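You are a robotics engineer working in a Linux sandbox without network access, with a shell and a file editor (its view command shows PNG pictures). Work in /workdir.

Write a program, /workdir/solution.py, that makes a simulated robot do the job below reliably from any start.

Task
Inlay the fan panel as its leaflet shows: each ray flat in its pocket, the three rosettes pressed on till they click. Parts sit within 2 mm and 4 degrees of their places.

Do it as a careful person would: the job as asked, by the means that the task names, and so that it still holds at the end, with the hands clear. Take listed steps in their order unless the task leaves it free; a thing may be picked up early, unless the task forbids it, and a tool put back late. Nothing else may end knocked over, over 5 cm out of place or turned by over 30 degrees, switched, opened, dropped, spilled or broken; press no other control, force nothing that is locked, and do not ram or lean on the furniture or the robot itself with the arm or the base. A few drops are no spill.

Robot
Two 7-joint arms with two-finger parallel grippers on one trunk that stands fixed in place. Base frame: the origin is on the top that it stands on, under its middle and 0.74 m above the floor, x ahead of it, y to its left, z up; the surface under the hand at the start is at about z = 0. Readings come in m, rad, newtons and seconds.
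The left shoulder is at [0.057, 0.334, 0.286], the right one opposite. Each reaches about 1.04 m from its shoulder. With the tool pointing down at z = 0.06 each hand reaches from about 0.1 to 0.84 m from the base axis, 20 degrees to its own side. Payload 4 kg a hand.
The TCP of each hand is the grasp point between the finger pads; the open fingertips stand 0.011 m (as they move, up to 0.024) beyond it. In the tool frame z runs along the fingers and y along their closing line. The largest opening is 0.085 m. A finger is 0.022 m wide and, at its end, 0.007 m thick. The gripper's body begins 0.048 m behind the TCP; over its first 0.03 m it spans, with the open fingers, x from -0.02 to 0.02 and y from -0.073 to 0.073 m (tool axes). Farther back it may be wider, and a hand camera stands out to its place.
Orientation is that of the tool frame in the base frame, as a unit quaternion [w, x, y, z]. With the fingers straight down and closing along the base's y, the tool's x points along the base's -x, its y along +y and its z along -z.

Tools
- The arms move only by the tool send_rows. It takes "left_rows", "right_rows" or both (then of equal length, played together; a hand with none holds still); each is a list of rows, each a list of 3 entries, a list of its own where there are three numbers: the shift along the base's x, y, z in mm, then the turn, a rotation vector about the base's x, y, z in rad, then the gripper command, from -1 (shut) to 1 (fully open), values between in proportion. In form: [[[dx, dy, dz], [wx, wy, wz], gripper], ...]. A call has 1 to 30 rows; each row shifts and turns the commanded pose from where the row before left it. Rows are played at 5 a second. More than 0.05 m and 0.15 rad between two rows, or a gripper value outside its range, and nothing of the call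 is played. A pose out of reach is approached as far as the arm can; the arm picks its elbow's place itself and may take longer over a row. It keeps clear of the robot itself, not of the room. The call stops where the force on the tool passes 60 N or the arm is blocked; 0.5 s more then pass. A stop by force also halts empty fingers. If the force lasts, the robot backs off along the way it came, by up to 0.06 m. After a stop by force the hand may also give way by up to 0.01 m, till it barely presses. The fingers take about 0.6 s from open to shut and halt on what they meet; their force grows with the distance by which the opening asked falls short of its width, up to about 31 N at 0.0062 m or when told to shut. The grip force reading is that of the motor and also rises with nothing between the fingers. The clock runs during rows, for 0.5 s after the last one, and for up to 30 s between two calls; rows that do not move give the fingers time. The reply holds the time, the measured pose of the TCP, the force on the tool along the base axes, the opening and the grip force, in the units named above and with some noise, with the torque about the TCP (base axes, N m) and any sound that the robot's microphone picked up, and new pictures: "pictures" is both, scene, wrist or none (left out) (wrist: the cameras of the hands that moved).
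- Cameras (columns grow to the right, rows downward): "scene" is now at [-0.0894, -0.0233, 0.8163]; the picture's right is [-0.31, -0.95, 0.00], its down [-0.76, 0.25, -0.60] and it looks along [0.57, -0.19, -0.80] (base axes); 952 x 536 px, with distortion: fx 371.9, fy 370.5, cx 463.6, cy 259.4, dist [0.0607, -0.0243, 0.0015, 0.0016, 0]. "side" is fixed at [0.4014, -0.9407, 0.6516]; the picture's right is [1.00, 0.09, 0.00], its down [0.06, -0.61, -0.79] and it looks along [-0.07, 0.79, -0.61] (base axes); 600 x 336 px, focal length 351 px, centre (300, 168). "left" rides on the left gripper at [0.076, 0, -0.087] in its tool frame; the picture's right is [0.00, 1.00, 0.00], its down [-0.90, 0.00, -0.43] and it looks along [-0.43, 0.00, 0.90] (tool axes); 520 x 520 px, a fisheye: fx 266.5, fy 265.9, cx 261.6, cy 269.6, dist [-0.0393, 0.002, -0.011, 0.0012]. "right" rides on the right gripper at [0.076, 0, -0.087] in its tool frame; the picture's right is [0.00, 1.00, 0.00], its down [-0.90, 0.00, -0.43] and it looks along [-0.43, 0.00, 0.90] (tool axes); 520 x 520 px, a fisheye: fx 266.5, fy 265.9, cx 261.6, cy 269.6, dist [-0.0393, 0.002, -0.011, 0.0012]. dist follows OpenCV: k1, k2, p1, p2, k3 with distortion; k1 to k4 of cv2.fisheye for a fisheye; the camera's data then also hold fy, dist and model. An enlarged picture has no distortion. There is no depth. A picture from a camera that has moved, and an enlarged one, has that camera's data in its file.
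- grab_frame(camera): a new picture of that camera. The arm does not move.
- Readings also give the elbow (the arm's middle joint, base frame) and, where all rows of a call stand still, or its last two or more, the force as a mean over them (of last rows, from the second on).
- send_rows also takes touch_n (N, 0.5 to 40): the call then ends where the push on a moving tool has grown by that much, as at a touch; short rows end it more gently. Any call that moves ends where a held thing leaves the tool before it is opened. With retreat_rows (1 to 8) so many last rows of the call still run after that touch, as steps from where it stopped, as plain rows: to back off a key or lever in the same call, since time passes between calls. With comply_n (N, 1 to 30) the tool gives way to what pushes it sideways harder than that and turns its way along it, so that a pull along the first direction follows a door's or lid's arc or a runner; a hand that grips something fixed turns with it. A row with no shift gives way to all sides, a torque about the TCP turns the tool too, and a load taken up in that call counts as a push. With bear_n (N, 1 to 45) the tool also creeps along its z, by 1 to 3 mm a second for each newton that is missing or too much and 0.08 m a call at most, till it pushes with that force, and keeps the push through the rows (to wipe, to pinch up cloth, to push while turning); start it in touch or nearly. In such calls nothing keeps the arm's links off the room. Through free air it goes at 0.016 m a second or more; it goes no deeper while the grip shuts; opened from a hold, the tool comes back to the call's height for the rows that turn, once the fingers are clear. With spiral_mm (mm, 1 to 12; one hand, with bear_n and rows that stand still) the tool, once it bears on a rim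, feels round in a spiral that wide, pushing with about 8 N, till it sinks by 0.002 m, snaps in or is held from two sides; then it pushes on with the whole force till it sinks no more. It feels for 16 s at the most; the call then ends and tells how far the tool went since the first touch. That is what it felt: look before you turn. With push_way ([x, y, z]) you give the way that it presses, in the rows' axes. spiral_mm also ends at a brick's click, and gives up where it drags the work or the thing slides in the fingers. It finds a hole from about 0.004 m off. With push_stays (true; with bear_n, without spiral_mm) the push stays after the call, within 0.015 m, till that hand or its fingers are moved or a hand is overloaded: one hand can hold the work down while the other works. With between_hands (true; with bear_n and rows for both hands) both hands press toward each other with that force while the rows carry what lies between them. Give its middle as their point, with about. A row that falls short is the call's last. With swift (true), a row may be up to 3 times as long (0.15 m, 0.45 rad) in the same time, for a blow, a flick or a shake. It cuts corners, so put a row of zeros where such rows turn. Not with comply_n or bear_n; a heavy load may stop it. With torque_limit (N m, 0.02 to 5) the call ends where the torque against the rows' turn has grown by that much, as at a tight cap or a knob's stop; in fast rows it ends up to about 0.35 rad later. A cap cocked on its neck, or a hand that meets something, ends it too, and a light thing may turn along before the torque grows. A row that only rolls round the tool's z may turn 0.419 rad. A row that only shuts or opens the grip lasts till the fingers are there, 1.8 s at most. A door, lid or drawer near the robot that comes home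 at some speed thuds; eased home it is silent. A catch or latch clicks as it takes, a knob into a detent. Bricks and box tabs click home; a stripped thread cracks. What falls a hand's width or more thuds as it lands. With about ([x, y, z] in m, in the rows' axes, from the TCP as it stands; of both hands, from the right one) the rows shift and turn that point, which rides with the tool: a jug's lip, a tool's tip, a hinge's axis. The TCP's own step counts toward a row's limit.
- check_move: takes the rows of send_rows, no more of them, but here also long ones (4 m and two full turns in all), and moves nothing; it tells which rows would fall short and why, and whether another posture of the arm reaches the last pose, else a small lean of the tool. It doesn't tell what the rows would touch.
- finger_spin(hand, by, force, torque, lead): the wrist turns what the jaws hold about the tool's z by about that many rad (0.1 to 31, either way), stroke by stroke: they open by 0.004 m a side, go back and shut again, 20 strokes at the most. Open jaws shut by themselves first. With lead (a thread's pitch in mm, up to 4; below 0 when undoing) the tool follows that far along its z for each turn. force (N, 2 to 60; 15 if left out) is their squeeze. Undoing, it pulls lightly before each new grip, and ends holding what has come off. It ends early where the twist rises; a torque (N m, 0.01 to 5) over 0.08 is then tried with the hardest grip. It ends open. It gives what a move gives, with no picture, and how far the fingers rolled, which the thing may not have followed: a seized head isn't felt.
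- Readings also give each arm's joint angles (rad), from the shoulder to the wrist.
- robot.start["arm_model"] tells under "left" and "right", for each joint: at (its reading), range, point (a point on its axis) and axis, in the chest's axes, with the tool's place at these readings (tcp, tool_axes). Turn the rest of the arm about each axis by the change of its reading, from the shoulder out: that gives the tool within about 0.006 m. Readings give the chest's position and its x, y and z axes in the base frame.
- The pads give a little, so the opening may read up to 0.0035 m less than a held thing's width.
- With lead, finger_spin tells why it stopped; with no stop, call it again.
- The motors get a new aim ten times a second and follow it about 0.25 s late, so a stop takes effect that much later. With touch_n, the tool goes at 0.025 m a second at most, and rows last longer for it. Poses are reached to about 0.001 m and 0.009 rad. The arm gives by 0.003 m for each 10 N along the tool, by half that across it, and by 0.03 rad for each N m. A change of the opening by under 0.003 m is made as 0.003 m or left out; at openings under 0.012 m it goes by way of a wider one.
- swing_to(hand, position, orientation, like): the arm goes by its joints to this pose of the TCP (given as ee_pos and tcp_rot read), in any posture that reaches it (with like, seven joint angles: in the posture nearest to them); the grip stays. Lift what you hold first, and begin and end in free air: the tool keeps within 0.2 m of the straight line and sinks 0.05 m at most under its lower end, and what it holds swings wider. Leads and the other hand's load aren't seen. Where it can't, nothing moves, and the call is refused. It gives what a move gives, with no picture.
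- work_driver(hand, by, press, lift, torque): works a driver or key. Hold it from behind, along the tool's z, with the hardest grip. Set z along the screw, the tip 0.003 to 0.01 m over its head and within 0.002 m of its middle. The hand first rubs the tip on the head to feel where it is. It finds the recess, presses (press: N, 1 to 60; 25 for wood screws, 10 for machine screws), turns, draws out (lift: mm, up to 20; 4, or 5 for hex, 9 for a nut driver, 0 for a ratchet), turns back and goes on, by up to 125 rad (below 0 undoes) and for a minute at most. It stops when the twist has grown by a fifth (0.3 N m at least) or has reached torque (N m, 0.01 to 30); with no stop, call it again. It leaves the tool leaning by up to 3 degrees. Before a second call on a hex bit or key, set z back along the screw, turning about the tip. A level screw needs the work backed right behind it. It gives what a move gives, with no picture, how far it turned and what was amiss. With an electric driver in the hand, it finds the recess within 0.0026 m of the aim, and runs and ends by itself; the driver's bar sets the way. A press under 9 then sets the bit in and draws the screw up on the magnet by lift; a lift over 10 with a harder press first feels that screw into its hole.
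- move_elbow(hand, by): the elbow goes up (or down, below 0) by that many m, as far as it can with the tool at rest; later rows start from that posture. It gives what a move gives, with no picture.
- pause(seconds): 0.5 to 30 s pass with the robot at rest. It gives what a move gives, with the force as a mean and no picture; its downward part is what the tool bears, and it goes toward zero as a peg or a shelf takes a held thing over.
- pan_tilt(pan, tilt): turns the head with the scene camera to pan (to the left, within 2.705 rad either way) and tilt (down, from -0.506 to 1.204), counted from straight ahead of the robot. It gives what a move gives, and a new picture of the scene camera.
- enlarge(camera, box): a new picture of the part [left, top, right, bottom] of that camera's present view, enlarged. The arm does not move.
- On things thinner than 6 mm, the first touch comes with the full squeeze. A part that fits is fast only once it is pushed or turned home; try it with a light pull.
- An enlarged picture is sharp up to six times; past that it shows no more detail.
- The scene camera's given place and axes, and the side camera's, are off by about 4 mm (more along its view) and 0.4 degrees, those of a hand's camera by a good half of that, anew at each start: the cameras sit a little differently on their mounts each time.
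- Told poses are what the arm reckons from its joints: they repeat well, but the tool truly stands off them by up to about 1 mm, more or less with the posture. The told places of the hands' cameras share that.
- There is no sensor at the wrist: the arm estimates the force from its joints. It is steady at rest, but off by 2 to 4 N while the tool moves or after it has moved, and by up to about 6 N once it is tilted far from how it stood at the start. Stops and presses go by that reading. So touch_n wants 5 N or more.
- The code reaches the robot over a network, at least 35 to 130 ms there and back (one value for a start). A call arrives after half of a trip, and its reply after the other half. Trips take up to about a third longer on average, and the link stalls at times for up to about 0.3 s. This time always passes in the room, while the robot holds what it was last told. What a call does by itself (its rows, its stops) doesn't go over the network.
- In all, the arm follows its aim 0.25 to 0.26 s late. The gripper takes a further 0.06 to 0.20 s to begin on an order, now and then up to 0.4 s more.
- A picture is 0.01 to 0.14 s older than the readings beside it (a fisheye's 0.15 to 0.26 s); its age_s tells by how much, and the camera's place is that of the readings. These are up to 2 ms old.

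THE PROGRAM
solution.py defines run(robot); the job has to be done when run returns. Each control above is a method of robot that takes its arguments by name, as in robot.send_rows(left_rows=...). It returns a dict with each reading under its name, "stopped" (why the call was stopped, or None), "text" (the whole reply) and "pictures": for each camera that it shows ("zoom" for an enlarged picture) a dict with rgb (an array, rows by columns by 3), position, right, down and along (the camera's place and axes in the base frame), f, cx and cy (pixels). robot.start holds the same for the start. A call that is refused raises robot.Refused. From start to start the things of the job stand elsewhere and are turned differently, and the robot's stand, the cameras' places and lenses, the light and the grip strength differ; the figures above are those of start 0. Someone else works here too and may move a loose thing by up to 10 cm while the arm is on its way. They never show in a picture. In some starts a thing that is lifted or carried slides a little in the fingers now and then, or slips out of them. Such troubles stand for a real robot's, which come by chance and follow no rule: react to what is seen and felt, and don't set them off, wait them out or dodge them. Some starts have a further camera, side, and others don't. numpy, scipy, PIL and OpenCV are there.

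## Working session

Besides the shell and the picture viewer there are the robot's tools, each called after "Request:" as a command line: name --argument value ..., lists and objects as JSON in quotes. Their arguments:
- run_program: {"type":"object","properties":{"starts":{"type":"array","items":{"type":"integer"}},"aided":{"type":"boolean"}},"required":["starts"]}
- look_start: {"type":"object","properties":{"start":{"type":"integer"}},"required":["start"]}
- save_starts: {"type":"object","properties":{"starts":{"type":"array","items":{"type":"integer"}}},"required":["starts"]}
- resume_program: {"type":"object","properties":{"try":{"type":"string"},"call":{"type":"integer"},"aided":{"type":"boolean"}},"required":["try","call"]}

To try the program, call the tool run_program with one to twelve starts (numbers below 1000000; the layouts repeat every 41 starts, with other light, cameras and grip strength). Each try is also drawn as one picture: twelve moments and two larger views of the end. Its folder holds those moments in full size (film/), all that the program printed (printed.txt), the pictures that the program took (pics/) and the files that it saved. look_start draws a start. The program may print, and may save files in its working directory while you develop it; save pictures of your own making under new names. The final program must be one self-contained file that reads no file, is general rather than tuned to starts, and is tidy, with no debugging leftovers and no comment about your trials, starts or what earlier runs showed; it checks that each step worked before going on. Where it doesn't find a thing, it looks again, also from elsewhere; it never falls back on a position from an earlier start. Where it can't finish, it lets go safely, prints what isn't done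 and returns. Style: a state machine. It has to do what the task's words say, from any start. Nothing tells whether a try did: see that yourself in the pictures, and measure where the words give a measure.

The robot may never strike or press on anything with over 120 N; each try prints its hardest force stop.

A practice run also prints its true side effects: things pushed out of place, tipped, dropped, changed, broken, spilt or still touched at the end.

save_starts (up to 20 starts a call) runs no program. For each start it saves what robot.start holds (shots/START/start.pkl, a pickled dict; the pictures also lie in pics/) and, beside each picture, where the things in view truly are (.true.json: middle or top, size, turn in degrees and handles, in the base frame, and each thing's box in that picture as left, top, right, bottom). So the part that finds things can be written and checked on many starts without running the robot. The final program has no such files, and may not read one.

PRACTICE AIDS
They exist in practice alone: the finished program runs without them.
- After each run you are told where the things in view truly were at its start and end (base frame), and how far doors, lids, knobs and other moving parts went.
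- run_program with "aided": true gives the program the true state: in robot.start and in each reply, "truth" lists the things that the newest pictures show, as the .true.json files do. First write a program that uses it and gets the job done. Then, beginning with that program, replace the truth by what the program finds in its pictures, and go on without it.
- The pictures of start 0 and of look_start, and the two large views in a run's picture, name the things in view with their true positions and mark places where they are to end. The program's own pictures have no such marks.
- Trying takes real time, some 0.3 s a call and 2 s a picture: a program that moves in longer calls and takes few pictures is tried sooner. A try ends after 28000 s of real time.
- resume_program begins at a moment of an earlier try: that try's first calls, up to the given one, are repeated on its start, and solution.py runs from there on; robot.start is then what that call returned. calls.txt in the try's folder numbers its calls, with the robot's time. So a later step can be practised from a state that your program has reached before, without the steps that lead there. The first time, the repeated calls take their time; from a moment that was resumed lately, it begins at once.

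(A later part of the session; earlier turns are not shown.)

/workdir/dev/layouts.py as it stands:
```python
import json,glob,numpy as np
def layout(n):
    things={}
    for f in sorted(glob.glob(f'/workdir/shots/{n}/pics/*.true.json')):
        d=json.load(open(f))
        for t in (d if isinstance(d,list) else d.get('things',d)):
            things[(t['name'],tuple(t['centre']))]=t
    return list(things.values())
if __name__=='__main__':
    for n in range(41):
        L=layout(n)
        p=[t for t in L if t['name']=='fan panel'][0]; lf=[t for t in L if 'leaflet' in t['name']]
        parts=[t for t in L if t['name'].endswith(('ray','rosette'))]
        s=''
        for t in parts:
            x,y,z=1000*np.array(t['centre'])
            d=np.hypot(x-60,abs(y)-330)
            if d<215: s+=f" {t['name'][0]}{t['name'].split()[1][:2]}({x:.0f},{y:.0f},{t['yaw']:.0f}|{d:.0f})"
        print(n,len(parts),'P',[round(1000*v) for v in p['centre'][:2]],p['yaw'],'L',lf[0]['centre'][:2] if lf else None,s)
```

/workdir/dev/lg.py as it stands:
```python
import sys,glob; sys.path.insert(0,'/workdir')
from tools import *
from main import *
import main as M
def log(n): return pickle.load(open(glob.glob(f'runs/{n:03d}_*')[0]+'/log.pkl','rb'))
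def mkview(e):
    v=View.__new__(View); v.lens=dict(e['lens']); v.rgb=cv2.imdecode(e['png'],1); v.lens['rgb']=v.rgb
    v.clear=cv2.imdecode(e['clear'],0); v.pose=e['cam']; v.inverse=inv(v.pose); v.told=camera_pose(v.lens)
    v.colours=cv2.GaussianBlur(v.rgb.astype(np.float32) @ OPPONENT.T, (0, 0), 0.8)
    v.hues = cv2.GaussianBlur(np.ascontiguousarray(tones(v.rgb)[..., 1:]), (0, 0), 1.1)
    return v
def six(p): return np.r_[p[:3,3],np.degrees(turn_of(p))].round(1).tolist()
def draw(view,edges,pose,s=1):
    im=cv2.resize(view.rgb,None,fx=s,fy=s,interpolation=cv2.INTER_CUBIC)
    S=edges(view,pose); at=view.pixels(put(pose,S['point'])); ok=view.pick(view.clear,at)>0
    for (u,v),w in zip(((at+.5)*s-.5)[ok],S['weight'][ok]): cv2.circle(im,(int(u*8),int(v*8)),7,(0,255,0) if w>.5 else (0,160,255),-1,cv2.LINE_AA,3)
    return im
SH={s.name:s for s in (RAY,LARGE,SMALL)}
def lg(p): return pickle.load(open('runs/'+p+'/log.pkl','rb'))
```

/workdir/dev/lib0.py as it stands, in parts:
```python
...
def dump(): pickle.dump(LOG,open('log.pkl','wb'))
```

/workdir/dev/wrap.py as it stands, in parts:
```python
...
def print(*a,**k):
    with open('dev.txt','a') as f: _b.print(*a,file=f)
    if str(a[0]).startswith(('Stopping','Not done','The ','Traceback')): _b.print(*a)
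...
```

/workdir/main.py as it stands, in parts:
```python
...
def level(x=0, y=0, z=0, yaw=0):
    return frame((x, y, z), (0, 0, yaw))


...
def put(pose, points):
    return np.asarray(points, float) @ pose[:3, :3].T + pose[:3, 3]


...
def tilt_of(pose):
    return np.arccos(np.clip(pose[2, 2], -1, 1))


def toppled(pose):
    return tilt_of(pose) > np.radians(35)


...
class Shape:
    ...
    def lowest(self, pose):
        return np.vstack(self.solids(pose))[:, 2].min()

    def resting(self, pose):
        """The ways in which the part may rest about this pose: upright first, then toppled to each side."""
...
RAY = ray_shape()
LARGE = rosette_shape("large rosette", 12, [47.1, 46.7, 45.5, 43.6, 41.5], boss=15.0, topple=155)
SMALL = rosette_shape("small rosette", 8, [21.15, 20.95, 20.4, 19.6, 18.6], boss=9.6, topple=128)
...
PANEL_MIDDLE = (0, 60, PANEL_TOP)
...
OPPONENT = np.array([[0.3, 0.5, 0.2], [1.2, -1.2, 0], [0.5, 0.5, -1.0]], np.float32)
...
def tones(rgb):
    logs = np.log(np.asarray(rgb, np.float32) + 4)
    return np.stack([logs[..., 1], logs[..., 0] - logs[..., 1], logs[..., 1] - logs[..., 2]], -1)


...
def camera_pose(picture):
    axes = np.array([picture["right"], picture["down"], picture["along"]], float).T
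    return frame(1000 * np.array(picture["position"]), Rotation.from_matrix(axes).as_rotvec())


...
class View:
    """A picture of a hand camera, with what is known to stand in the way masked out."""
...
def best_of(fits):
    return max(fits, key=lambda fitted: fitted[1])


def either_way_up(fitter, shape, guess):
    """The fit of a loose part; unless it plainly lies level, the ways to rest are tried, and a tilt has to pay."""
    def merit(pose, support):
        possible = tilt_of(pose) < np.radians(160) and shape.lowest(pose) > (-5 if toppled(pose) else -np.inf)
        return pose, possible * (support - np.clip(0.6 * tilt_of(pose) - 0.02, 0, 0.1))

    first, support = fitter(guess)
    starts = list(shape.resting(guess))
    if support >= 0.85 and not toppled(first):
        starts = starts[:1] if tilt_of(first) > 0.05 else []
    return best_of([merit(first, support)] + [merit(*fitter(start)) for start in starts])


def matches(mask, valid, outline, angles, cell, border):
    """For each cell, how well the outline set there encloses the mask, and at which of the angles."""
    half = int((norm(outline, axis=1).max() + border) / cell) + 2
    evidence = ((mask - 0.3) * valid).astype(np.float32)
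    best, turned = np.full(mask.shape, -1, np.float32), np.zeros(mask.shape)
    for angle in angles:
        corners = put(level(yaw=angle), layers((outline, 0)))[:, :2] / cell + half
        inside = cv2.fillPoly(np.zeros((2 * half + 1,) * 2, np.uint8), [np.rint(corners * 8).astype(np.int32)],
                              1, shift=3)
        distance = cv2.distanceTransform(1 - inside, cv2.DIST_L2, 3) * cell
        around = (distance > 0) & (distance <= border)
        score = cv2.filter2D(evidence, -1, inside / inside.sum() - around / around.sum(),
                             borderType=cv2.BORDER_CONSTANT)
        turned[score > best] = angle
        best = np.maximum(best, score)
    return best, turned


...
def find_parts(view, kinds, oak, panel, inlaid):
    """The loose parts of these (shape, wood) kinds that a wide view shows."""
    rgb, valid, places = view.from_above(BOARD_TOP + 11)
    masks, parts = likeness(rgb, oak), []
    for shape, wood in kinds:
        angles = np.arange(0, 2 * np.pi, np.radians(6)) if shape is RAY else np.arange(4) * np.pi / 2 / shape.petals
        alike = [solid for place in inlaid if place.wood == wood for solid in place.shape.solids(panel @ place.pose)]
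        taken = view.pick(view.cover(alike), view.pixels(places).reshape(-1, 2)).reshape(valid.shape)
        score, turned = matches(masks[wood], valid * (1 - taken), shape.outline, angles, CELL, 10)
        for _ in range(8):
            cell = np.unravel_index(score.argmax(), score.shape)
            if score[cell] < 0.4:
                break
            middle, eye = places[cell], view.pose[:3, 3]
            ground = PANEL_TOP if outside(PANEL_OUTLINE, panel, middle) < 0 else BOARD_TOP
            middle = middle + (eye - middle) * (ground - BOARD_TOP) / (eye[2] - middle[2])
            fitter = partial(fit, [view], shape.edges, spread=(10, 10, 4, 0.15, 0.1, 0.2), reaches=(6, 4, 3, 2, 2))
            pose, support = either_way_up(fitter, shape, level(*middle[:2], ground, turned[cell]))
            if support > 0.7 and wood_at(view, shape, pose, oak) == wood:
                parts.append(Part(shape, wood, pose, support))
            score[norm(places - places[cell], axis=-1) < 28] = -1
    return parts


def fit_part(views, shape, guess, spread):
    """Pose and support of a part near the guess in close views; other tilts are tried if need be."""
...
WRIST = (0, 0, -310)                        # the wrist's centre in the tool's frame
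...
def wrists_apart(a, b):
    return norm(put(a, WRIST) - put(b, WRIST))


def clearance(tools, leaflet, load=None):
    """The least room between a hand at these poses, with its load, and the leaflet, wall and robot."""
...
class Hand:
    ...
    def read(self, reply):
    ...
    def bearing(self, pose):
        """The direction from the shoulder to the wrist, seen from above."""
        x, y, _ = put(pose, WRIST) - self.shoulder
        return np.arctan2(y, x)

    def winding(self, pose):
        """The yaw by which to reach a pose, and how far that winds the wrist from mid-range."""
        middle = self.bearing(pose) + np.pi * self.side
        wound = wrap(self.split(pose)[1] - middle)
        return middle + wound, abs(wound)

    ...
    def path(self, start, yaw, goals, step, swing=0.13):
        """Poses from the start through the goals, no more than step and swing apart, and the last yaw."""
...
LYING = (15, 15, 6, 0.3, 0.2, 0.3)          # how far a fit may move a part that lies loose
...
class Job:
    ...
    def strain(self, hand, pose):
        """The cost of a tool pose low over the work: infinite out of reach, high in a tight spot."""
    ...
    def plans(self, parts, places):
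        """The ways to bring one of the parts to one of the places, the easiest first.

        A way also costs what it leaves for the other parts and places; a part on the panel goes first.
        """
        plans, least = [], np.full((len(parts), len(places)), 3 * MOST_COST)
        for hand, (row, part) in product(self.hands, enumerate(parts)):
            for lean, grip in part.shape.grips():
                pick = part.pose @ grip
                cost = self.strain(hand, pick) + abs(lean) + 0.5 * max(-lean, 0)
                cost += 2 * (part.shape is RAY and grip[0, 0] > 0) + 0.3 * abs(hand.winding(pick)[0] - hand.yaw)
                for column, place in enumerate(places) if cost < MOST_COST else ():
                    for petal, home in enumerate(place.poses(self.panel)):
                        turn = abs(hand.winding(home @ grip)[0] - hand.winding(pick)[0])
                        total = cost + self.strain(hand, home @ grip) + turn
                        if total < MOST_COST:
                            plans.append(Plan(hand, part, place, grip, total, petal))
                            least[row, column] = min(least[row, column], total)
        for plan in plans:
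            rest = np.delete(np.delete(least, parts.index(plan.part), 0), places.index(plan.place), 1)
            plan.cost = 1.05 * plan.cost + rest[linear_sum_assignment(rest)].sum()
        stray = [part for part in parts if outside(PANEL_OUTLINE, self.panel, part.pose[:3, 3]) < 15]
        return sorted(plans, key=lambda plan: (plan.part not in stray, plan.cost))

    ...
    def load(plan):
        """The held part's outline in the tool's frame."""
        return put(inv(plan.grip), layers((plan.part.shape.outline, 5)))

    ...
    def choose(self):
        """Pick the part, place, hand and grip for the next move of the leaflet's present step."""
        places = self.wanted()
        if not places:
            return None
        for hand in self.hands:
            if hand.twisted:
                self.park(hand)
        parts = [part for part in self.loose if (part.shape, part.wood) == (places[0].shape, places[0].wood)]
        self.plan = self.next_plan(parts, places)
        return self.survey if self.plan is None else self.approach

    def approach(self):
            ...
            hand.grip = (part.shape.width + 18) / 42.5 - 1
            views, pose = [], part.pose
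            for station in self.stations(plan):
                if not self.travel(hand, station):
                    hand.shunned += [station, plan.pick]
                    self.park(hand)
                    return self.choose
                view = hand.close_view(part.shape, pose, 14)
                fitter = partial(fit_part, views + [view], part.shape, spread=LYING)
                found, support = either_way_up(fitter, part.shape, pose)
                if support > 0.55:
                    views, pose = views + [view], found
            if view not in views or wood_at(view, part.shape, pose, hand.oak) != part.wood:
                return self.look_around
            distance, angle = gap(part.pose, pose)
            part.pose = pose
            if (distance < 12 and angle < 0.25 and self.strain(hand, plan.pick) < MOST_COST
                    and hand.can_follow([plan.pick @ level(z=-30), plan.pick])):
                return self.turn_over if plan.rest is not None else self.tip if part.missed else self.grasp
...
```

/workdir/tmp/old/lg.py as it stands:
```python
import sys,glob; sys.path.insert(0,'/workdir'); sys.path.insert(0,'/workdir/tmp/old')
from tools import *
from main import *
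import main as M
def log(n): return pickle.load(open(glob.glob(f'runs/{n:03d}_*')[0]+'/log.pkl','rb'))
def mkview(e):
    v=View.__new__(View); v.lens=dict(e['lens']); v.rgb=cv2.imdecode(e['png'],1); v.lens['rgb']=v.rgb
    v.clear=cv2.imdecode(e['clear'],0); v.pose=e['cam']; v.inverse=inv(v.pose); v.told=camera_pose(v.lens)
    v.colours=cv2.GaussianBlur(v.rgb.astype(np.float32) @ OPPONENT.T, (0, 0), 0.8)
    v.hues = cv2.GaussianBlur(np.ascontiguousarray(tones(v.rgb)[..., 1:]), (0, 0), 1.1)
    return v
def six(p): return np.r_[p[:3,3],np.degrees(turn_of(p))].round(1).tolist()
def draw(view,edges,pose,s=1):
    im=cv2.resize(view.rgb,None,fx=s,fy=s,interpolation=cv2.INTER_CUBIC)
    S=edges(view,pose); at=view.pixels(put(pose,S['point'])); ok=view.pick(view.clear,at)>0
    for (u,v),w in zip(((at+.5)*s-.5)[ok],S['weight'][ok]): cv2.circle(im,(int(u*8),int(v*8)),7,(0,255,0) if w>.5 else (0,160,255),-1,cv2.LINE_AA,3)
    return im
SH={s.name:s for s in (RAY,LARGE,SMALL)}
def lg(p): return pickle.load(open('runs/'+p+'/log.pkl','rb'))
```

```bash
cd /workdir && python3 - <<'EOF'
s=open('main.py').read()
def rep(a,b):
    global s
    assert s.count(a)==1,(s.count(a),a)
    s=s.replace(a,b)
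rep('''        possible = tilt_of(pose) < np.radians(160) and shape.lowest(pose) > (-5 if toppled(pose) else -np.inf)
        return pose, possible * (support - np.clip(0.6 * tilt_of(pose) - 0.02, 0, 0.1))
''','''        if toppled(pose) and (tilt_of(pose) > np.radians(160) or shape.lowest(pose) < -5):
            return pose, 0.0
        return pose, support - np.clip(0.6 * tilt_of(pose) - 0.02, 0, 0.1)
''')
rep('''        x, y, _ = put(pose, WRIST)
        crossing = np.clip(-hand.side * y / 100 - 1.5, 0, 1) * (7 + 0.25 * max(290 - x, 0))
        return (60 * max(hand.winding(pose)[1] - 2.5, 0) ** 2 + 1.5 * max(15 - clearance([pose], self.leaflet), 0)
                + crossing + 25 * sum(wrists_apart(pose, other) < 70 for other in hand.shunned))
''','''        wrist = put(pose, WRIST)
        crossing = np.clip(-hand.side * wrist[1] / 100 - 1.5, 0, 1) * (7 + 0.25 * max(290 - wrist[0], 0))
        stretch = 0.5 * max(norm(wrist - hand.shoulder) - 690, 0)
        return (60 * max(hand.winding(pose)[1] - 2.5, 0) ** 2 + 1.5 * max(15 - clearance([pose], self.leaflet), 0)
                + crossing + stretch + 25 * sum(wrists_apart(pose, other) < 70 for other in hand.shunned))

    def averted(self, tool):
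        """How far the hand's camera stands away from the panel's middle: 0 on its side, 2 opposite."""
        x, y, _ = put(inv(tool) @ self.panel, PANEL_MIDDLE)
        return 1 - x / np.hypot(x, y)
''')
rep('''                cost += 2 * (part.shape is RAY and grip[0, 0] > 0) + 0.3 * abs(hand.winding(pick)[0] - hand.yaw)
''','''                cost += 0.3 * abs(hand.winding(pick)[0] - hand.yaw)
''')
rep('''                        total = cost + self.strain(hand, home @ grip) + turn
''','''                        total = cost + self.strain(hand, home @ grip) + turn + 2.5 * self.averted(home @ grip)
''')
open('main.py','w').write(s)
EOF
cat > dev/t_roll.py <<'EOF'
import sys; sys.path.insert(0,'/workdir/dev')
from lg import *
for run,n in (('024_start4',12),('037_start13',12),('039_start10',12),('039_start11',25),('026_start1',66)):
    L=lg(run); a,b=L[n-1],L[n]; sh=SH[b['kind']]
    f=partial(fit_part,[mkview(a),mkview(b)],sh,spread=LYING)
    p,s=either_way_up(f,sh,b['guess'])
    print(run,'before',round(np.degrees(tilt_of(b['pose'])),1),round(b['support'],2),'now',round(np.degrees(tilt_of(p)),1),round(s,2),p[:3,3].round(1))
EOF
export OMP_NUM_THREADS=1 OPENBLAS_NUM_THREADS=1; python3 dev/t_roll.py; time python3 dev/t_plan.py 0
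```

```text
024_start4 before 6.3 0.84 now 6.2 0.81 [424.1 340.4   9.4]
037_start13 before 7.2 0.84 now 0.9 0.83 [476.1 188.4   8.9]
039_start10 before 5.1 0.91 now 1.4 0.87 [497.8 309.1   8.2]
039_start11 before 5.5 0.84 now 0.9 0.99 [ 406.5 -300.2    8.4]
026_start1 before 11.1 0.84 now 11.1 0.75 [ 393.3 -483.3    9.5]
0 r0 l0 l0 r0 r10 l0 l0 r0 l0 r10 l0 l10 3s
1 r0 r0 l0 l0 r5 l0 l0 r0 r32(41) r0 l0 r20 3s
2 l0 r0 l0 r0 l0 l0 l0 r0 r15 r0 l0 l15 3s
3 r0 l0 l0 l0 r20 l0 r0 l20 r0 r15 l5 l15 2s
4 l0 r0 l0 l0 r32(34) r0 l0 l10 l26 r0 l0 l15 3s
5 l0 l0 r0 r0 r0 r0 l0 r0 l0 r0 l0 l0 3s
6 l0 r0 l5 r0 r10 l0 l0 l0 r0(42) r0 l0 l10 3s
7 l0 r0 r10 r0 l0 l0 l0 r0 r15 r0 l0 r20 5s
8 r0 l0 l0 l0 r20 l0 r0 l20 r0 r10 l5 l20(32) 3s
9 r0 l0 l0 r0 r10 l0 r0 l0 l0 r5 l0 l0 3s
10 l0 r0 l0 r5 r10 l0 r0 l0 l0 r0 l0 l10 4s
11 r0 l0 l0 r0 r10 l0 l0 r0 l0 r5 l0 l5 3s
12 r0 l0 l0 r0 r0 l0 l0 r0 l0 r0 l0 l15 4s
13 r0 r0 r0 r0 l5 l0 l0 r0 l5 r0 l0 l5 4s
14 r0 l0 r0 r0 l5 l0 l0 r0 l5 r0 l0 l15 5s
15 l0 l0 r0 r0 r0 l0 r0 r0 l0 r0 l0 l10 3s
16 r0 r0 l0 r0 l0 l0 r0 l0 l20 r0 l0 r20 4s
17 r0 l0 l0 r0 l15 l0 r0 l0 l0 r5 l0 l10 5s
18 r0 l0 l0 r0 r0 l0 r0 r0 l0 r15 l0 l10 3s
19 r0 r0 l0 r0 l5 l0 l0 r0 l5 r0 l0 l10 3s
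20 l0 l0 r15(31) l0 r20 r0 l0 l20 r0 r20 l0 l15 2s
21 r0 l0 r5 r0 l5 l0 l0 r0 l5 r0 l0 l20 3s
22 l0 r0 l0 r0 l15 l0 l0 r0 l0 r0 l0 l10 3s
23 r0 l0 l0 r0 l15 l0 l0 r0 l0 r0 l0 l0 4s
24 r0 l0 r10 r0 r0 r0 l0 l0 l10 r0 l0 l10 3s
25 r0 l0 l0 r0 l15 l0 l0 r0 l0 r0 l0 l10 4s
26 l0 l0 r0 r0 r0 l0 r0 r0 l0 r15 l0 l10 3s
27 l0 r0 l0 r0 r0 l0 r0 l10 r10 r10 l0 l5 3s
28 l0 r0 l0 r0 l15 r0 l0 l0 l0 r0 l0 l0 4s
29 l0 r0 l0 r0 l15 l0 l0 r0 l0 r5 l0 l10 3s
30 r0 r0 r0 r0 r0 r0 l0 l0 l5 r0 l0 l10 4s
31 r0 l0 r0 r0 l5 l0 l0 r0 l5 r0 l0 l10 3s
32 l0 r0 r5 r0 l5 l0 l0 r0 l5 r0 l0 r20 4s
33 r0 r0 r0 r0 l5 l0 r0 l0 l5 r5 l0 r10 3s
34 r0 l0 l0 r10 l0 l0 r0 r0 l0(33) r5 l0 r15(31) 2s
35 l0 r0 l0 r0 l15 l0 r0 l5 l0 r0 l0 l10 3s
36 l0 r0 l0 r0 l15 l0 l0 r0 l0 r0 l0 l5 3s
37 l0 r0 l0 r0 l15 l0 l0 r0 l0 r0 l0 l5 3s
38 l0 l0 r5 l0 r32(34) l0 r0 l10 l26 r15 l0 l15 2s
39 l0 r0 l0 r0 r0 l0 r0 r0 l0 r0 l0 l10 3s
40 r0 r0 l0 r0 r0 l0 l0 r0 r10 r0 l0 r10 3s
real	2m17.419s
user	2m17.153s
sys	0m0.196s
```

```bash
cd /workdir && cat > dev/t_roll.py <<'EOF'
import sys; sys.path.insert(0,'/workdir/dev')
from lg import *
ims=[]
for run,n in (('024_start4',12),('026_start1',66)):
    L=lg(run); a,b=L[n-1],L[n]; sh=SH[b['kind']]
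    vs=[mkview(a),mkview(b)]
    f=partial(fit_part,vs,sh,spread=LYING)
    print(run,'first view',six(a['pose']),a['support'],'guess',six(a['guess']))
    for g in [b['guess'],next(sh.resting(b['guess'])),next(sh.resting(a['guess']))]:
        for sp in (LYING,(15,15,6,0.03,0.03,0.3),(15,15,6,0.002,0.002,0.3)):
            p,s=fit_part(vs,sh,g,sp)
            print('  ',sp[3],round(np.degrees(tilt_of(p)),1),round(s,2),p[:3,3].round(1))
    for v in vs: ims.append(cv2.resize(draw(v,sh.edges,b['pose']),(480,480)))
print([t for t in b['hand']['truth'] or [] if 'ray' in t['name']][:3])
cv2.imwrite('v.png',np.vstack([np.hstack(ims[:2]),np.hstack(ims[2:])])[...,::-1])
EOF
export OMP_NUM_THREADS=1 OPENBLAS_NUM_THREADS=1; python3 dev/t_roll.py
```

```text
024_start4 first view [425.8, 341.3, 6.4, -0.6, 0.4, -90.0] 0.9752007973266107 guess [425.1, 339.8, 8.9, -0.1, -0.1, -89.9]
   0.3 6.2 0.85 [424.1 340.4   9.4]
   0.03 0.5 0.82 [424.8 340.6   8.5]
   0.002 0.8 0.83 [424.8 340.6   8.6]
   0.3 6.2 0.84 [424.1 340.4   9.4]
   0.03 0.6 0.82 [424.8 340.6   8.6]
   0.002 0.1 0.84 [424.9 340.7   8.4]
   0.3 0.6 0.83 [424.8 340.6   8.6]
   0.03 0.5 0.82 [424.8 340.6   8.5]
   0.002 0.1 0.88 [424.8 340.    8.7]
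026_start1 first view [394.3, -483.4, 9.7, 0.1, 0.3, 85.4] 0.9962478747728205 guess [392.8, -483.6, 6.7, 1.2, 1.5, 85.3]
   0.3 11.2 0.84 [ 393.3 -483.3    9.5]
   0.03 0.8 0.81 [ 394.5 -482.6   10.1]
   0.002 0.3 0.87 [ 394.6 -482.8   10.1]
   0.3 11.1 0.84 [ 393.3 -483.3    9.5]
   0.03 0.8 0.81 [ 394.5 -482.6   10.1]
   0.002 0.1 0.87 [ 394.6 -482.7   10. ]
   0.3 0.9 0.82 [ 394.5 -482.6   10.1]
   0.03 0.8 0.81 [ 394.5 -482.6   10.1]
   0.002 0.1 0.85 [ 394.6 -482.7   10. ]
[{'name': 'walnut ray', 'centre': [0.329, -0.145, 0.032], 'size': [0.125, 0.044, 0.023], 'yaw': 6.0, 'tilt': 0, 'foot_top_z': [0.02, 0.043]}, {'name': 'lime ray', 'centre': [0.195, -0.433, 0.021], 'size': [0.125, 0.044, 0.023], 'yaw': 90.0, 'tilt': 0, 'foot_top_z': [0.009, 0.032]}, {'name': 'cherry ray', 'centre': [0.299, -0.084, 0.032], 'size': [0.125, 0.044, 0.023], 'yaw': 46.0, 'tilt': 0, 'foot_top_z': [0.02, 0.043]}]
```

View /workdir/v.png

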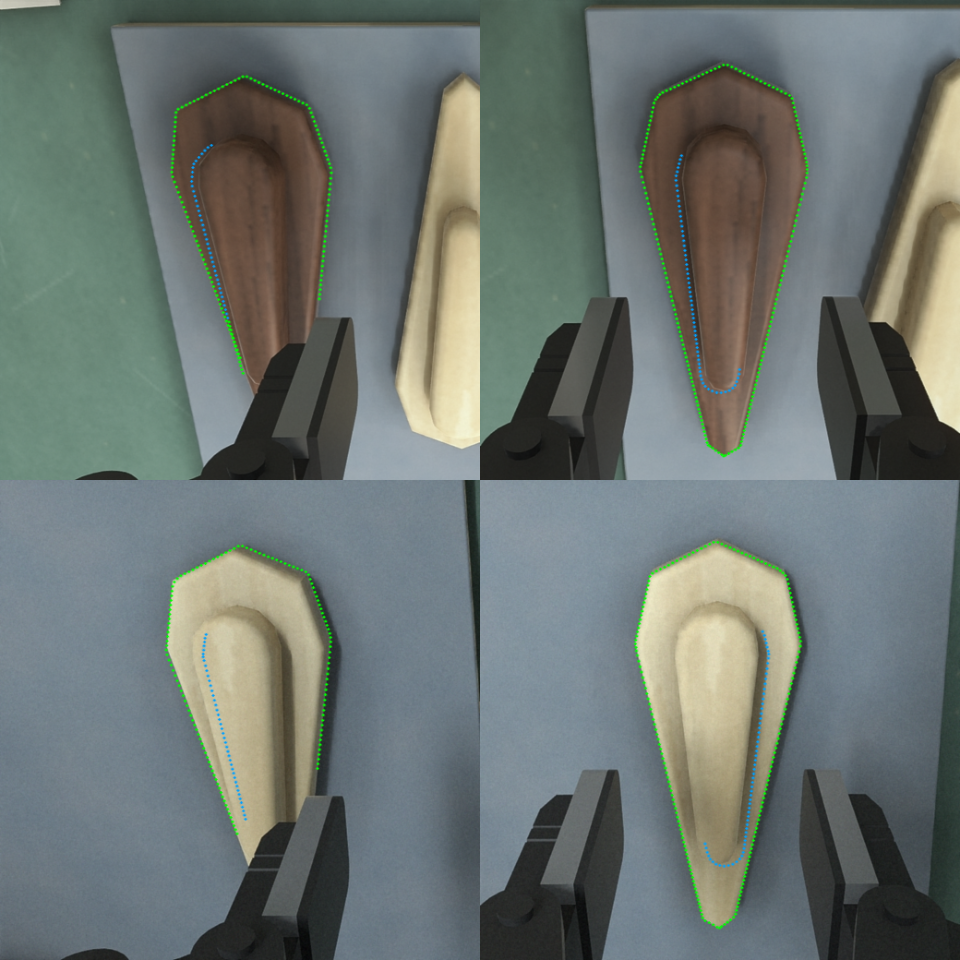

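```bash
cd /workdir && python3 - <<'EOF'
s=open('main.py').read()
def rep(a,b):
    global s
    assert s.count(a)==1,(s.count(a),a)
    s=s.replace(a,b)
i=s.index('def either_way_up'); j=s.index('def matches')
s=s[:i]+'''def either_way_up(fitter, shape, guess, spread):
    """The fit of a loose part; unless it plainly lies level, each way to rest is tried, and a tilt has to pay."""
    def merit(pose, support):
        if toppled(pose) and (tilt_of(pose) > np.radians(160) or shape.lowest(pose) < -5):
            return pose, 0.0
        return pose, support - np.clip(0.6 * tilt_of(pose) - 0.02, 0, 0.1)

    starts = list(shape.resting(guess))
    fits = [fitter(starts[0], np.multiply(spread, (1, 1, 1, 0.01, 0.01, 1)))]
    if fits[0][1] < 0.85 or toppled(guess):
        fits += [fitter(start, spread) for start in [guess] + starts[not toppled(guess):]]
    return best_of(merit(*fitted) for fitted in fits)


'''+s[j:]
rep('''            fitter = partial(fit, [view], shape.edges, spread=(10, 10, 4, 0.15, 0.1, 0.2), reaches=(6, 4, 3, 2, 2))
            pose, support = either_way_up(fitter, shape, level(*middle[:2], ground, turned[cell]))
''','''            pose, support = either_way_up(partial(fit, [view], shape.edges, reaches=(6, 4, 3, 2, 2)), shape,
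                                          level(*middle[:2], ground, turned[cell]), (10, 10, 4, 0.15, 0.1, 0.2))
''')
rep('''                fitter = partial(fit_part, views + [view], part.shape, spread=LYING)
                found, support = either_way_up(fitter, part.shape, pose)
''','''                found, support = either_way_up(partial(fit_part, views + [view], part.shape), part.shape, pose, LYING)
''')
open('main.py','w').write(s)
EOF
cat > dev/mkappr.py <<'EOF'
import sys; sys.path.insert(0,'/workdir/dev')
from lg import *
import os
S=[]
for d in sorted(glob.glob('runs/0[23]*')):
    if not os.path.exists(d+'/log.pkl'): continue
    try: L=pickle.load(open(d+'/log.pkl','rb'))
    except Exception as x: continue
    groups=[]
    for n,e in enumerate(L):
        if e['state']!='approach' or e['kind'] not in SH or not e['hand'].get('truth'): groups.append(None); continue
        key=e['png'].tobytes()[:4000]
        if groups and groups[-1] and groups[-1][0]==key: continue
        groups.append((key,n,e))
    k=0
    while k<len(groups):
        g=groups[k]; k+=1
        if not g: continue
        es=[g[2]]
        if g[2]['kind']=='ray' and k<len(groups) and groups[k] and 50<norm((groups[k][2]['hand']['pose']-g[2]['hand']['pose'])[:3,3])<64: es.append(groups[k][2]); k+=1
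        tr=[t for t in es[-1]['hand']['truth'] if es[0]['kind'] in t['name'] and norm(1000*np.array(t['centre'])-put(es[0]['guess'],(0,0,11.5)))<20]
        if tr: S.append(dict(run=d[5:],n=g[1],es=[{k:e[k] for k in('png','clear','lens','cam')} for e in es],kind=es[0]['kind'],guess=es[0]['guess'],true=tr[0]))
print(len(S),sum(e['true']['tilt']>2 for e in S),[(e['run'],e['n'],e['kind'][:1],len(e['es']),e['true']['tilt']) for e in S if e['true']['tilt']>2])
rng=np.random.default_rng(0)
bad={('024_start4',11),('037_start13',11),('039_start10',11),('039_start11',24),('026_start1',65)}
S=[e for e in S if e['true']['tilt']>2 or rng.random()<0.4 or (e['run'],e['n']) in bad]; print(len(S))
pickle.dump(S,open('tmp/appr.pkl','wb'))
EOF
export OMP_NUM_THREADS=1 OPENBLAS_NUM_THREADS=1; python3 dev/mkappr.py
cat > dev/t_appr.py <<'EOF'
import sys; sys.path.insert(0,'/workdir')
import pickle, numpy as np, cv2, time
cv2.setNumThreads(1)
exec(open(sys.argv[1]).read())
def mkview(e):
    v=View.__new__(View); v.lens=dict(e['lens']); v.rgb=cv2.imdecode(e['png'],1); v.lens['rgb']=v.rgb
    v.clear=cv2.imdecode(e['clear'],0); v.pose=e['cam']; v.inverse=inv(v.pose); v.told=camera_pose(v.lens)
    v.colours=cv2.GaussianBlur(v.rgb.astype(np.float32) @ OPPONENT.T, (0, 0), 0.8)
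    v.hues = cv2.GaussianBlur(np.ascontiguousarray(tones(v.rgb)[..., 1:]), (0, 0), 1.1)
    return v
SH={s.name:s for s in (RAY,LARGE,SMALL)}
S=pickle.load(open('tmp/appr.pkl','rb')); R=[]; t0=time.time()
for e in S:
    sh=SH[e['kind']]; views,pose=[],e['guess']
    for x in e['es']:
        view=mkview(x)
        if either_way_up.__code__.co_argcount==4: found,s=either_way_up(partial(fit_part,views+[view],sh),sh,pose,LYING)
        else: found,s=either_way_up(partial(fit_part,views+[view],sh,spread=LYING),sh,pose)
        if s>0.55: views,pose=views+[view],found
    d=1000*np.array(e['true']['centre'])-put(pose,(0,0,11.5))
    R.append([norm(d[:2]),d[2],np.degrees(tilt_of(pose))-e['true']['tilt'],s])
R=np.array(R); pickle.dump(R,open(f'tmp/appr_{sys.argv[2]}.pkl','wb'))
K=np.array([e['kind'] for e in S]); flat=np.array([e['true']['tilt']<=2 for e in S])
for k in SH:
    r=R[(K==k)&flat]; print(sys.argv[2],k,len(r),'xy rms %.2f max %.1f  z rms %.2f max %.1f tilt rms %.2f max %.1f sup %.3f min %.2f'%(np.sqrt((r[:,0]**2).mean()),r[:,0].max(),np.sqrt((r[:,1]**2).mean()),abs(r[:,1]).max(),np.sqrt((r[:,2]**2).mean()),abs(r[:,2]).max(),r[:,3].mean(),r[:,3].min()))
for e,r in zip(S,R):
    if e['true']['tilt']>2 or r[0]>3 or abs(r[1])>4 or abs(r[2])>4: print('  ',sys.argv[2],e['run'],e['n'],e['kind'][:1],len(e['es']),e['true']['tilt'],r.round(2))
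print('t',time.time()-t0)
EOF
(python3 dev/t_appr.py dev/main_v6.py old > tmp/a_old.txt &  python3 dev/t_appr.py main.py new > tmp/a_new.txt; wait); cat tmp/a_old.txt tmp/a_new.txt
```

```text
< truncated: earlier output is in /tmp/bash_jobs.1000/857428b94063/stdout >
start18', 820, 'r', 1, 136), ('028_start18', 821, 'r', 1, 136), ('028_start18', 822, 'r', 1, 136), ('028_start18', 823, 'r', 1, 136), ('028_start18', 824, 'r', 1, 136), ('028_start18', 825, 'r', 1, 136), ('028_start18', 826, 'r', 1, 136), ('028_start18', 827, 'r', 1, 136), ('028_start18', 828, 'r', 1, 136), ('028_start18', 829, 'r', 1, 136), ('028_start18', 830, 'r', 1, 136), ('028_start18', 831, 'r', 1, 136), ('028_start18', 832, 'r', 1, 136), ('028_start18', 833, 'r', 1, 136), ('028_start18', 834, 'r', 1, 136), ('028_start18', 835, 'r', 1, 136), ('028_start18', 836, 'r', 1, 136), ('028_start18', 837, 'r', 1, 136), ('028_start18', 838, 'r', 1, 136), ('028_start18', 839, 'r', 1, 136), ('028_start18', 840, 'r', 1, 136), ('028_start18', 841, 'r', 1, 136), ('028_start18', 842, 'r', 1, 136), ('028_start18', 843, 'r', 1, 136), ('028_start18', 844, 'r', 1, 136), ('028_start18', 845, 'r', 1, 136), ('028_start18', 846, 'r', 1, 136), ('028_start18', 847, 'r', 1, 136), ('028_start18', 848, 'r', 1, 136), ('028_start18', 849, 'r', 1, 136), ('028_start18', 850, 'r', 1, 136), ('028_start18', 851, 'r', 1, 136), ('028_start18', 852, 'r', 1, 136), ('028_start18', 853, 'r', 1, 136), ('028_start18', 854, 'r', 1, 136), ('028_start18', 855, 'r', 1, 136), ('028_start18', 856, 'r', 1, 136), ('028_start18', 857, 'r', 1, 136), ('028_start18', 858, 'r', 1, 136), ('028_start18', 859, 'r', 1, 136), ('028_start18', 860, 'r', 1, 136), ('028_start18', 861, 'r', 1, 136), ('028_start18', 862, 'r', 1, 136), ('028_start18', 863, 'r', 1, 136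), ('028_start18', 864, 'r', 1, 136), ('028_start18', 865, 'r', 1, 136), ('028_start18', 866, 'r', 1, 136), ('028_start18', 867, 'r', 1, 136), ('028_start18', 868, 'r', 1, 136), ('028_start18', 869, 'r', 1, 136), ('028_start18', 870, 'r', 1, 136), ('028_start18', 871, 'r', 1, 136), ('028_start18', 872, 'r', 1, 136), ('028_start18', 873, 'r', 1, 136), ('028_start18', 874, 'r', 1, 136), ('028_start18', 875, 'r', 1, 136), ('028_start18', 876, 'r', 1, 136), ('028_start18', 877, 'r', 1, 136), ('028_start18', 878, 'r', 1, 136), ('028_start18', 879, 'r', 1, 136), ('028_start18', 880, 'r', 1, 136), ('028_start18', 881, 'r', 1, 136), ('028_start18', 882, 'r', 1, 136), ('028_start18', 883, 'r', 1, 136), ('028_start18', 884, 'r', 1, 136), ('028_start18', 885, 'r', 1, 136), ('028_start18', 886, 'r', 1, 136), ('028_start18', 887, 'r', 1, 136), ('028_start18', 888, 'r', 1, 136), ('028_start18', 889, 'r', 1, 136), ('028_start18', 890, 'r', 1, 136), ('028_start18', 891, 'r', 1, 136), ('028_start18', 892, 'r', 1, 136), ('028_start18', 893, 'r', 1, 136), ('028_start18', 894, 'r', 1, 136), ('028_start18', 895, 'r', 1, 136), ('028_start18', 896, 'r', 1, 136), ('028_start18', 897, 'r', 1, 136), ('028_start18', 898, 'r', 1, 136), ('028_start18', 899, 'r', 1, 136), ('028_start7', 15, 'r', 2, 23), ('028_start7', 17, 'r', 2, 23), ('028_start7', 41, 'r', 2, 11), ('028_start7', 52, 'r', 2, 10), ('028_start7', 77, 'r', 2, 136), ('028_start7', 90, 'r', 2, 136), ('029_start7', 1, 'r', 2, 136), ('029_start7', 10, 'r', 2, 180), ('029_start7', 12, 'r', 2, 180), ('029_start7', 14, 'r', 2, 180), ('029_start7', 16, 'r', 2, 180), ('029_start7', 18, 'r', 2, 180), ('029_start7', 20, 'r', 2, 180), ('029_start7', 22, 'r', 2, 180), ('029_start7', 24, 'r', 2, 180), ('029_start7', 26, 'r', 2, 180), ('029_start7',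 28, 'r', 2, 180), ('030_start7', 1, 'r', 2, 136), ('031_start7', 1, 'r', 2, 180), ('031_start7', 3, 'r', 2, 180), ('031_start7', 6, 'r', 2, 136), ('032_start18', 1, 'r', 2, 136), ('032_start18', 9, 'r', 2, 136), ('033_start18', 1, 'r', 2, 136), ('033_start18', 9, 'r', 2, 136), ('037_start10', 50, 'r', 2, 8), ('037_start11', 11, 'r', 2, 6), ('037_start8', 29, 'r', 2, 27), ('037_start8', 86, 'l', 1, 10), ('037_start9', 11, 'r', 2, 10), ('037_start9', 58, 'r', 2, 7), ('039_start10', 64, 'r', 2, 8), ('039_start11', 11, 'r', 2, 6), ('039_start16', 86, 'l', 1, 10), ('039_start17', 25, 'r', 2, 7), ('039_start17', 57, 'r', 2, 20), ('039_start17', 78, 'l', 1, 10)]
918
Still running in the background as job /tmp/bash_jobs.1000/857428b94063 (pid 7584).
```

```bash
cd /workdir && kill -- -$(cat /tmp/bash_jobs.1000/857428b94063/pid); sleep 1; python3 - <<'EOF'
import pickle
S=pickle.load(open('tmp/appr.pkl','rb'))
S=[e for e in S if not (e['run']=='028_start18' and e['true']['tilt']>100) and not (e['run']=='029_start7' and e['n']>10)]
print(len(S),sum(e['true']['tilt']>2 for e in S)); pickle.dump(S,open('tmp/appr.pkl','wb'))
EOF
export OMP_NUM_THREADS=1 OPENBLAS_NUM_THREADS=1; (python3 dev/t_appr.py dev/main_v6.py old > tmp/a_old.txt &  python3 dev/t_appr.py main.py new > tmp/a_new.txt; wait); cat tmp/a_old.txt tmp/a_new.txt | head -120
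```

```text
138 38
old ray 76 xy rms 1.76 max 6.7  z rms 1.95 max 13.6 tilt rms 18.47 max 159.3 sup 0.936 min 0.68
old large rosette 6 xy rms 1.12 max 1.4  z rms 10.29 max 17.8 tilt rms 103.87 max 179.9 sup 0.947 min 0.84
old small rosette 18 xy rms 1.84 max 3.3  z rms 2.09 max 4.1 tilt rms 3.82 max 7.1 sup 0.699 min 0.44
   old 024_start1 11 r 2 16 [ 0.27 -0.01  0.29  0.94]
   old 024_start1 94 l 1 11 [  2.94  17.86 158.08   0.88]
   old 024_start1 102 s 1 0 [ 3.27 -0.    6.65  0.56]
   old 024_start20 11 r 2 0 [3.1  1.67 0.4  0.86]
   old 024_start20 53 r 1 0 [3.47 3.89 2.28 0.87]
   old 024_start20 61 r 2 0 [5.06 1.69 1.3  0.9 ]
   old 024_start20 66 r 2 0 [ 6.69  0.02 11.7   0.87]
   old 024_start4 11 r 2 0 [0.66 0.12 6.25 0.85]
   old 024_start6 11 r 2 13 [0.27 1.74 2.55 0.97]
   old 024_start6 39 r 2 0 [0.27 0.75 8.55 0.84]
   old 024_start6 53 r 2 6 [0.84 1.01 0.48 0.98]
   old 026_start1 11 r 2 16 [ 0.71 -0.48 -0.14  0.88]
   old 026_start1 65 r 2 0 [ 2.25  0.2  11.15  0.84]
   old 026_start1 82 l 1 11 [  2.97  18.18 158.14   0.88]
   old 026_start20 62 r 2 0 [  2.57  13.56 159.31   0.68]
   old 026_start38 54 r 2 11 [ 1.7  -0.56  0.43  0.99]
   old 028_start18 15 r 2 9 [ 0.99  0.47 -0.28  0.9 ]
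   old 028_start18 37 r 2 8 [ 0.27 -0.21  0.08  0.87]
   old 028_start18 81 r 2 11 [ 1.08  1.46 -0.87  0.93]
   old 028_start7 15 r 2 23 [0.6  0.66 0.48 0.94]
   old 028_start7 17 r 2 23 [ 0.98 -0.84  1.06  0.95]
   old 028_start7 41 r 2 11 [ 0.38 -0.29  0.46  0.9 ]
   old 028_start7 52 r 2 10 [ 0.28  0.49 -0.41  0.99]
   old 028_start7 77 r 2 136 [ 0.78 -0.36 -0.76  0.8 ]
   old 028_start7 90 r 2 136 [ 0.62 -1.41 -0.12  0.77]
   old 029_start7 1 r 2 136 [ 0.72 -0.88 -1.52  0.82]
   old 029_start7 10 r 2 180 [   0.42  -12.37 -177.14    0.94]
   old 030_start7 1 r 2 136 [ 0.98 -1.89 -2.3   0.82]
   old 031_start7 1 r 2 180 [ 1.7000e-01 -1.2700e+01 -1.7927e+02  9.7000e-01]
   old 031_start7 3 r 2 180 [   0.32  -12.6  -178.29    0.92]
   old 031_start7 6 r 2 136 [0.92 0.32 0.58 0.71]
   old 032_start18 1 r 2 136 [ 0.28  0.02 -0.51  0.8 ]
   old 032_start18 9 r 2 136 [ 1.04  1.63 -2.03  0.68]
   old 033_start18 1 r 2 136 [ 0.47  1.09 -0.07  0.76]
   old 033_start18 9 r 2 136 [ 0.41  0.1  -1.21  0.75]
   old 035_start1 1 l 1 0 [  1.26  17.75 179.9    0.84]
   old 036_start1 1 l 1 0 [  0.75  17.85 179.92   0.89]
   old 037_start10 50 r 2 8 [ 0.63 -0.44  0.49  0.99]
   old 037_start11 11 r 2 6 [ 1.84 -1.59  0.13  0.85]
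   old 037_start13 11 r 2 0 [ 3.25 -0.13  7.22  0.85]
   old 037_start13 87 s 1 0 [1.16 3.77 5.88 0.44]
   old 037_start8 29 r 2 27 [1.73 0.33 0.64 0.93]
   old 037_start8 86 l 1 10 [ 1.6  -0.28 -0.22  1.  ]
   old 037_start9 11 r 2 10 [ 1.02 -0.33  0.3   0.96]
   old 037_start9 58 r 2 7 [ 1.92  0.39 -0.21  0.85]
   old 039_start10 11 r 2 0 [0.78 1.2  5.06 0.91]
   old 039_start10 64 r 2 8 [ 0.84 -0.25  0.68  0.99]
   old 039_start10 111 s 1 0 [ 3.19 -0.93  7.08  0.58]
   old 039_start11 11 r 2 6 [ 1.72 -0.31  0.64  0.96]
   old 039_start11 21 r 2 0 [2.89 0.02 5.48 0.84]
   old 039_start11 109 s 1 0 [ 1.88 -0.29  6.47  0.58]
   old 039_start15 100 s 1 0 [ 2.14 -0.86  6.76  0.55]
   old 039_start16 86 l 1 10 [1.56 0.48 0.16 1.  ]
   old 039_start16 127 s 1 0 [1.46 4.14 1.36 0.54]
   old 039_start16 138 s 1 0 [1.39 4.02 3.89 0.45]
   old 039_start16 170 s 1 0 [3.14 0.83 4.93 0.61]
   old 039_start17 25 r 2 7 [0.27 2.55 1.99 0.94]
   old 039_start17 57 r 2 20 [ 1.44  0.21 -0.02  0.98]
   old 039_start17 78 l 1 10 [ 1.34 -0.1  -0.27  0.98]
t 303.3365499973297
new ray 76 xy rms 1.58 max 5.1  z rms 1.11 max 2.3 tilt rms 0.56 max 3.9 sup 0.946 min 0.57
new large rosette 6 xy rms 1.12 max 1.4  z rms 0.65 max 0.8 tilt rms 0.07 max 0.1 sup 0.992 min 0.98
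new small rosette 18 xy rms 1.40 max 2.0  z rms 0.50 max 0.9 tilt rms 0.09 max 0.2 sup 0.936 min 0.87
   new 024_start1 11 r 2 16 [ 0.16 -0.07  0.35  0.86]
   new 024_start1 94 l 1 11 [ 0.67  0.53 -3.28  0.6 ]
   new 024_start20 11 r 2 0 [3.11 1.58 0.04 0.86]
   new 024_start20 61 r 2 0 [5.04 2.17 0.07 0.89]
   new 024_start20 66 r 2 0 [5.11 0.32 0.12 0.86]
   new 024_start6 11 r 2 13 [ 0.63  1.67 -0.14  0.86]
   new 024_start6 53 r 2 6 [0.84 1.01 0.48 0.94]
   new 026_start1 11 r 2 16 [ 0.59 -0.54 -0.23  0.78]
   new 026_start1 82 l 1 11 [ 0.85  0.8  -2.81  0.61]
   new 026_start38 54 r 2 11 [ 1.69 -0.56  0.43  0.89]
   new 028_start18 15 r 2 9 [ 1.    0.47 -0.32  0.9 ]
   new 028_start18 37 r 2 8 [ 0.58 -0.15 -0.2   0.88]
   new 028_start18 81 r 2 11 [ 1.08  1.46 -0.89  0.84]
   new 028_start7 15 r 2 23 [ 0.54  0.75 -0.05  0.87]
   new 028_start7 17 r 2 23 [ 0.97 -0.84  1.04  0.85]
   new 028_start7 41 r 2 11 [ 0.36 -0.32  0.49  0.83]
   new 028_start7 52 r 2 10 [ 0.28  0.49 -0.41  0.92]
   new 028_start7 77 r 2 136 [ 0.78 -0.36 -0.75  0.78]
   new 028_start7 90 r 2 136 [ 0.62 -1.41 -0.12  0.78]
   new 029_start7 1 r 2 136 [ 0.72 -0.89 -1.53  0.82]
   new 029_start7 10 r 2 180 [   0.2   -11.97 -179.97    0.98]
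   new 030_start7 1 r 2 136 [ 0.98 -1.9  -2.29  0.82]
   new 031_start7 1 r 2 180 [   0.19  -12.69 -179.85    0.98]
   new 031_start7 3 r 2 180 [   0.44  -12.3  -179.97    0.97]
   new 031_start7 6 r 2 136 [0.94 0.29 0.59 0.71]
   new 032_start18 1 r 2 136 [ 0.28  0.01 -0.51  0.8 ]
   new 032_start18 9 r 2 136 [1.58 3.1  0.46 0.7 ]
   new 033_start18 1 r 2 136 [ 0.47  1.1  -0.06  0.76]
   new 033_start18 9 r 2 136 [ 0.41  0.08 -1.26  0.75]
   new 037_start10 50 r 2 8 [ 0.64 -0.44  0.48  0.92]
   new 037_start11 11 r 2 6 [ 1.78 -1.53  0.1   0.94]
   new 037_start8 29 r 2 27 [1.71 0.32 0.63 0.86]
   new 037_start8 86 l 1 10 [ 1.59 -0.28 -0.22  0.91]
   new 037_start9 11 r 2 10 [ 1.02 -0.33  0.3   0.89]
   new 037_start9 58 r 2 7 [ 1.92  0.38 -0.22  0.8 ]
   new 039_start10 64 r 2 8 [ 0.84 -0.25  0.68  0.92]
   new 039_start11 11 r 2 6 [ 1.72 -0.31  0.64  0.93]
   new 039_start16 86 l 1 10 [1.56 0.48 0.16 0.91]
   new 039_start17 25 r 2 7 [0.2  2.74 2.12 0.87]
   new 039_start17 57 r 2 20 [ 1.44  0.2  -0.01  0.88]
   new 039_start17 78 l 1 10 [ 1.34 -0.1  -0.27  0.9 ]
t 211.6443121433258
```

```bash
cd /workdir && cat > dev/x.py <<'EOF'
import sys; sys.path.insert(0,'/workdir/dev')
from lg import *
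S=pickle.load(open('tmp/appr.pkl','rb')); R=pickle.load(open('tmp/appr_new.pkl','rb'))
ims=[]
for e,r in zip(S,R):
    if r[3]<0.69:
        sh=SH[e['kind']]; views,pose=[],e['guess']
        for x in e['es']:
            view=mkview(x); found,s=either_way_up(partial(fit_part,views+[view],sh),sh,pose,LYING)
            if s>0.55: views,pose=views+[view],found
        print(e['run'],e['n'],six(e['guess']),six(pose),s,e['true'])
        ims.append(cv2.resize(draw(view,sh.edges,pose),(480,480)))
cv2.imwrite('v.png',np.hstack(ims)[...,::-1])
EOF
export OMP_NUM_THREADS=1 OPENBLAS_NUM_THREADS=1; python3 dev/x.py
```

```text
024_start1 94 [266.7, -608.8, 5.9, 10.5, -0.8, -3.8] [269.6, -607.5, 8.1, 7.7, -0.9, -4.0] 0.6037834311349235 {'name': 'large rosette', 'centre': [0.27, -0.609, 0.02], 'size': [0.091, 0.091, 0.023], 'yaw': -94.0, 'tilt': 11, 'foot_top_z': [0.0, 0.04]}
026_start1 82 [267.5, -610.0, 5.7, 10.4, -3.3, 26.1] [269.4, -607.5, 7.8, 7.7, -2.9, 26.0] 0.612291659893716 {'name': 'large rosette', 'centre': [0.27, -0.609, 0.02], 'size': [0.091, 0.091, 0.023], 'yaw': -94.0, 'tilt': 11, 'foot_top_z': [0.0, 0.04]}
026_start20 62 [241.5, 291.7, 5.9, 1.7, 2.4, 90.1] [244.6, 289.1, 7.2, 0.1, 0.4, 90.0] 0.5667226689067563 {'name': 'lime ray', 'centre': [0.245, 0.29, 0.021], 'size': [0.125, 0.044, 0.023], 'yaw': 90.0, 'tilt': 0, 'foot_top_z': [0.009, 0.032]}
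```

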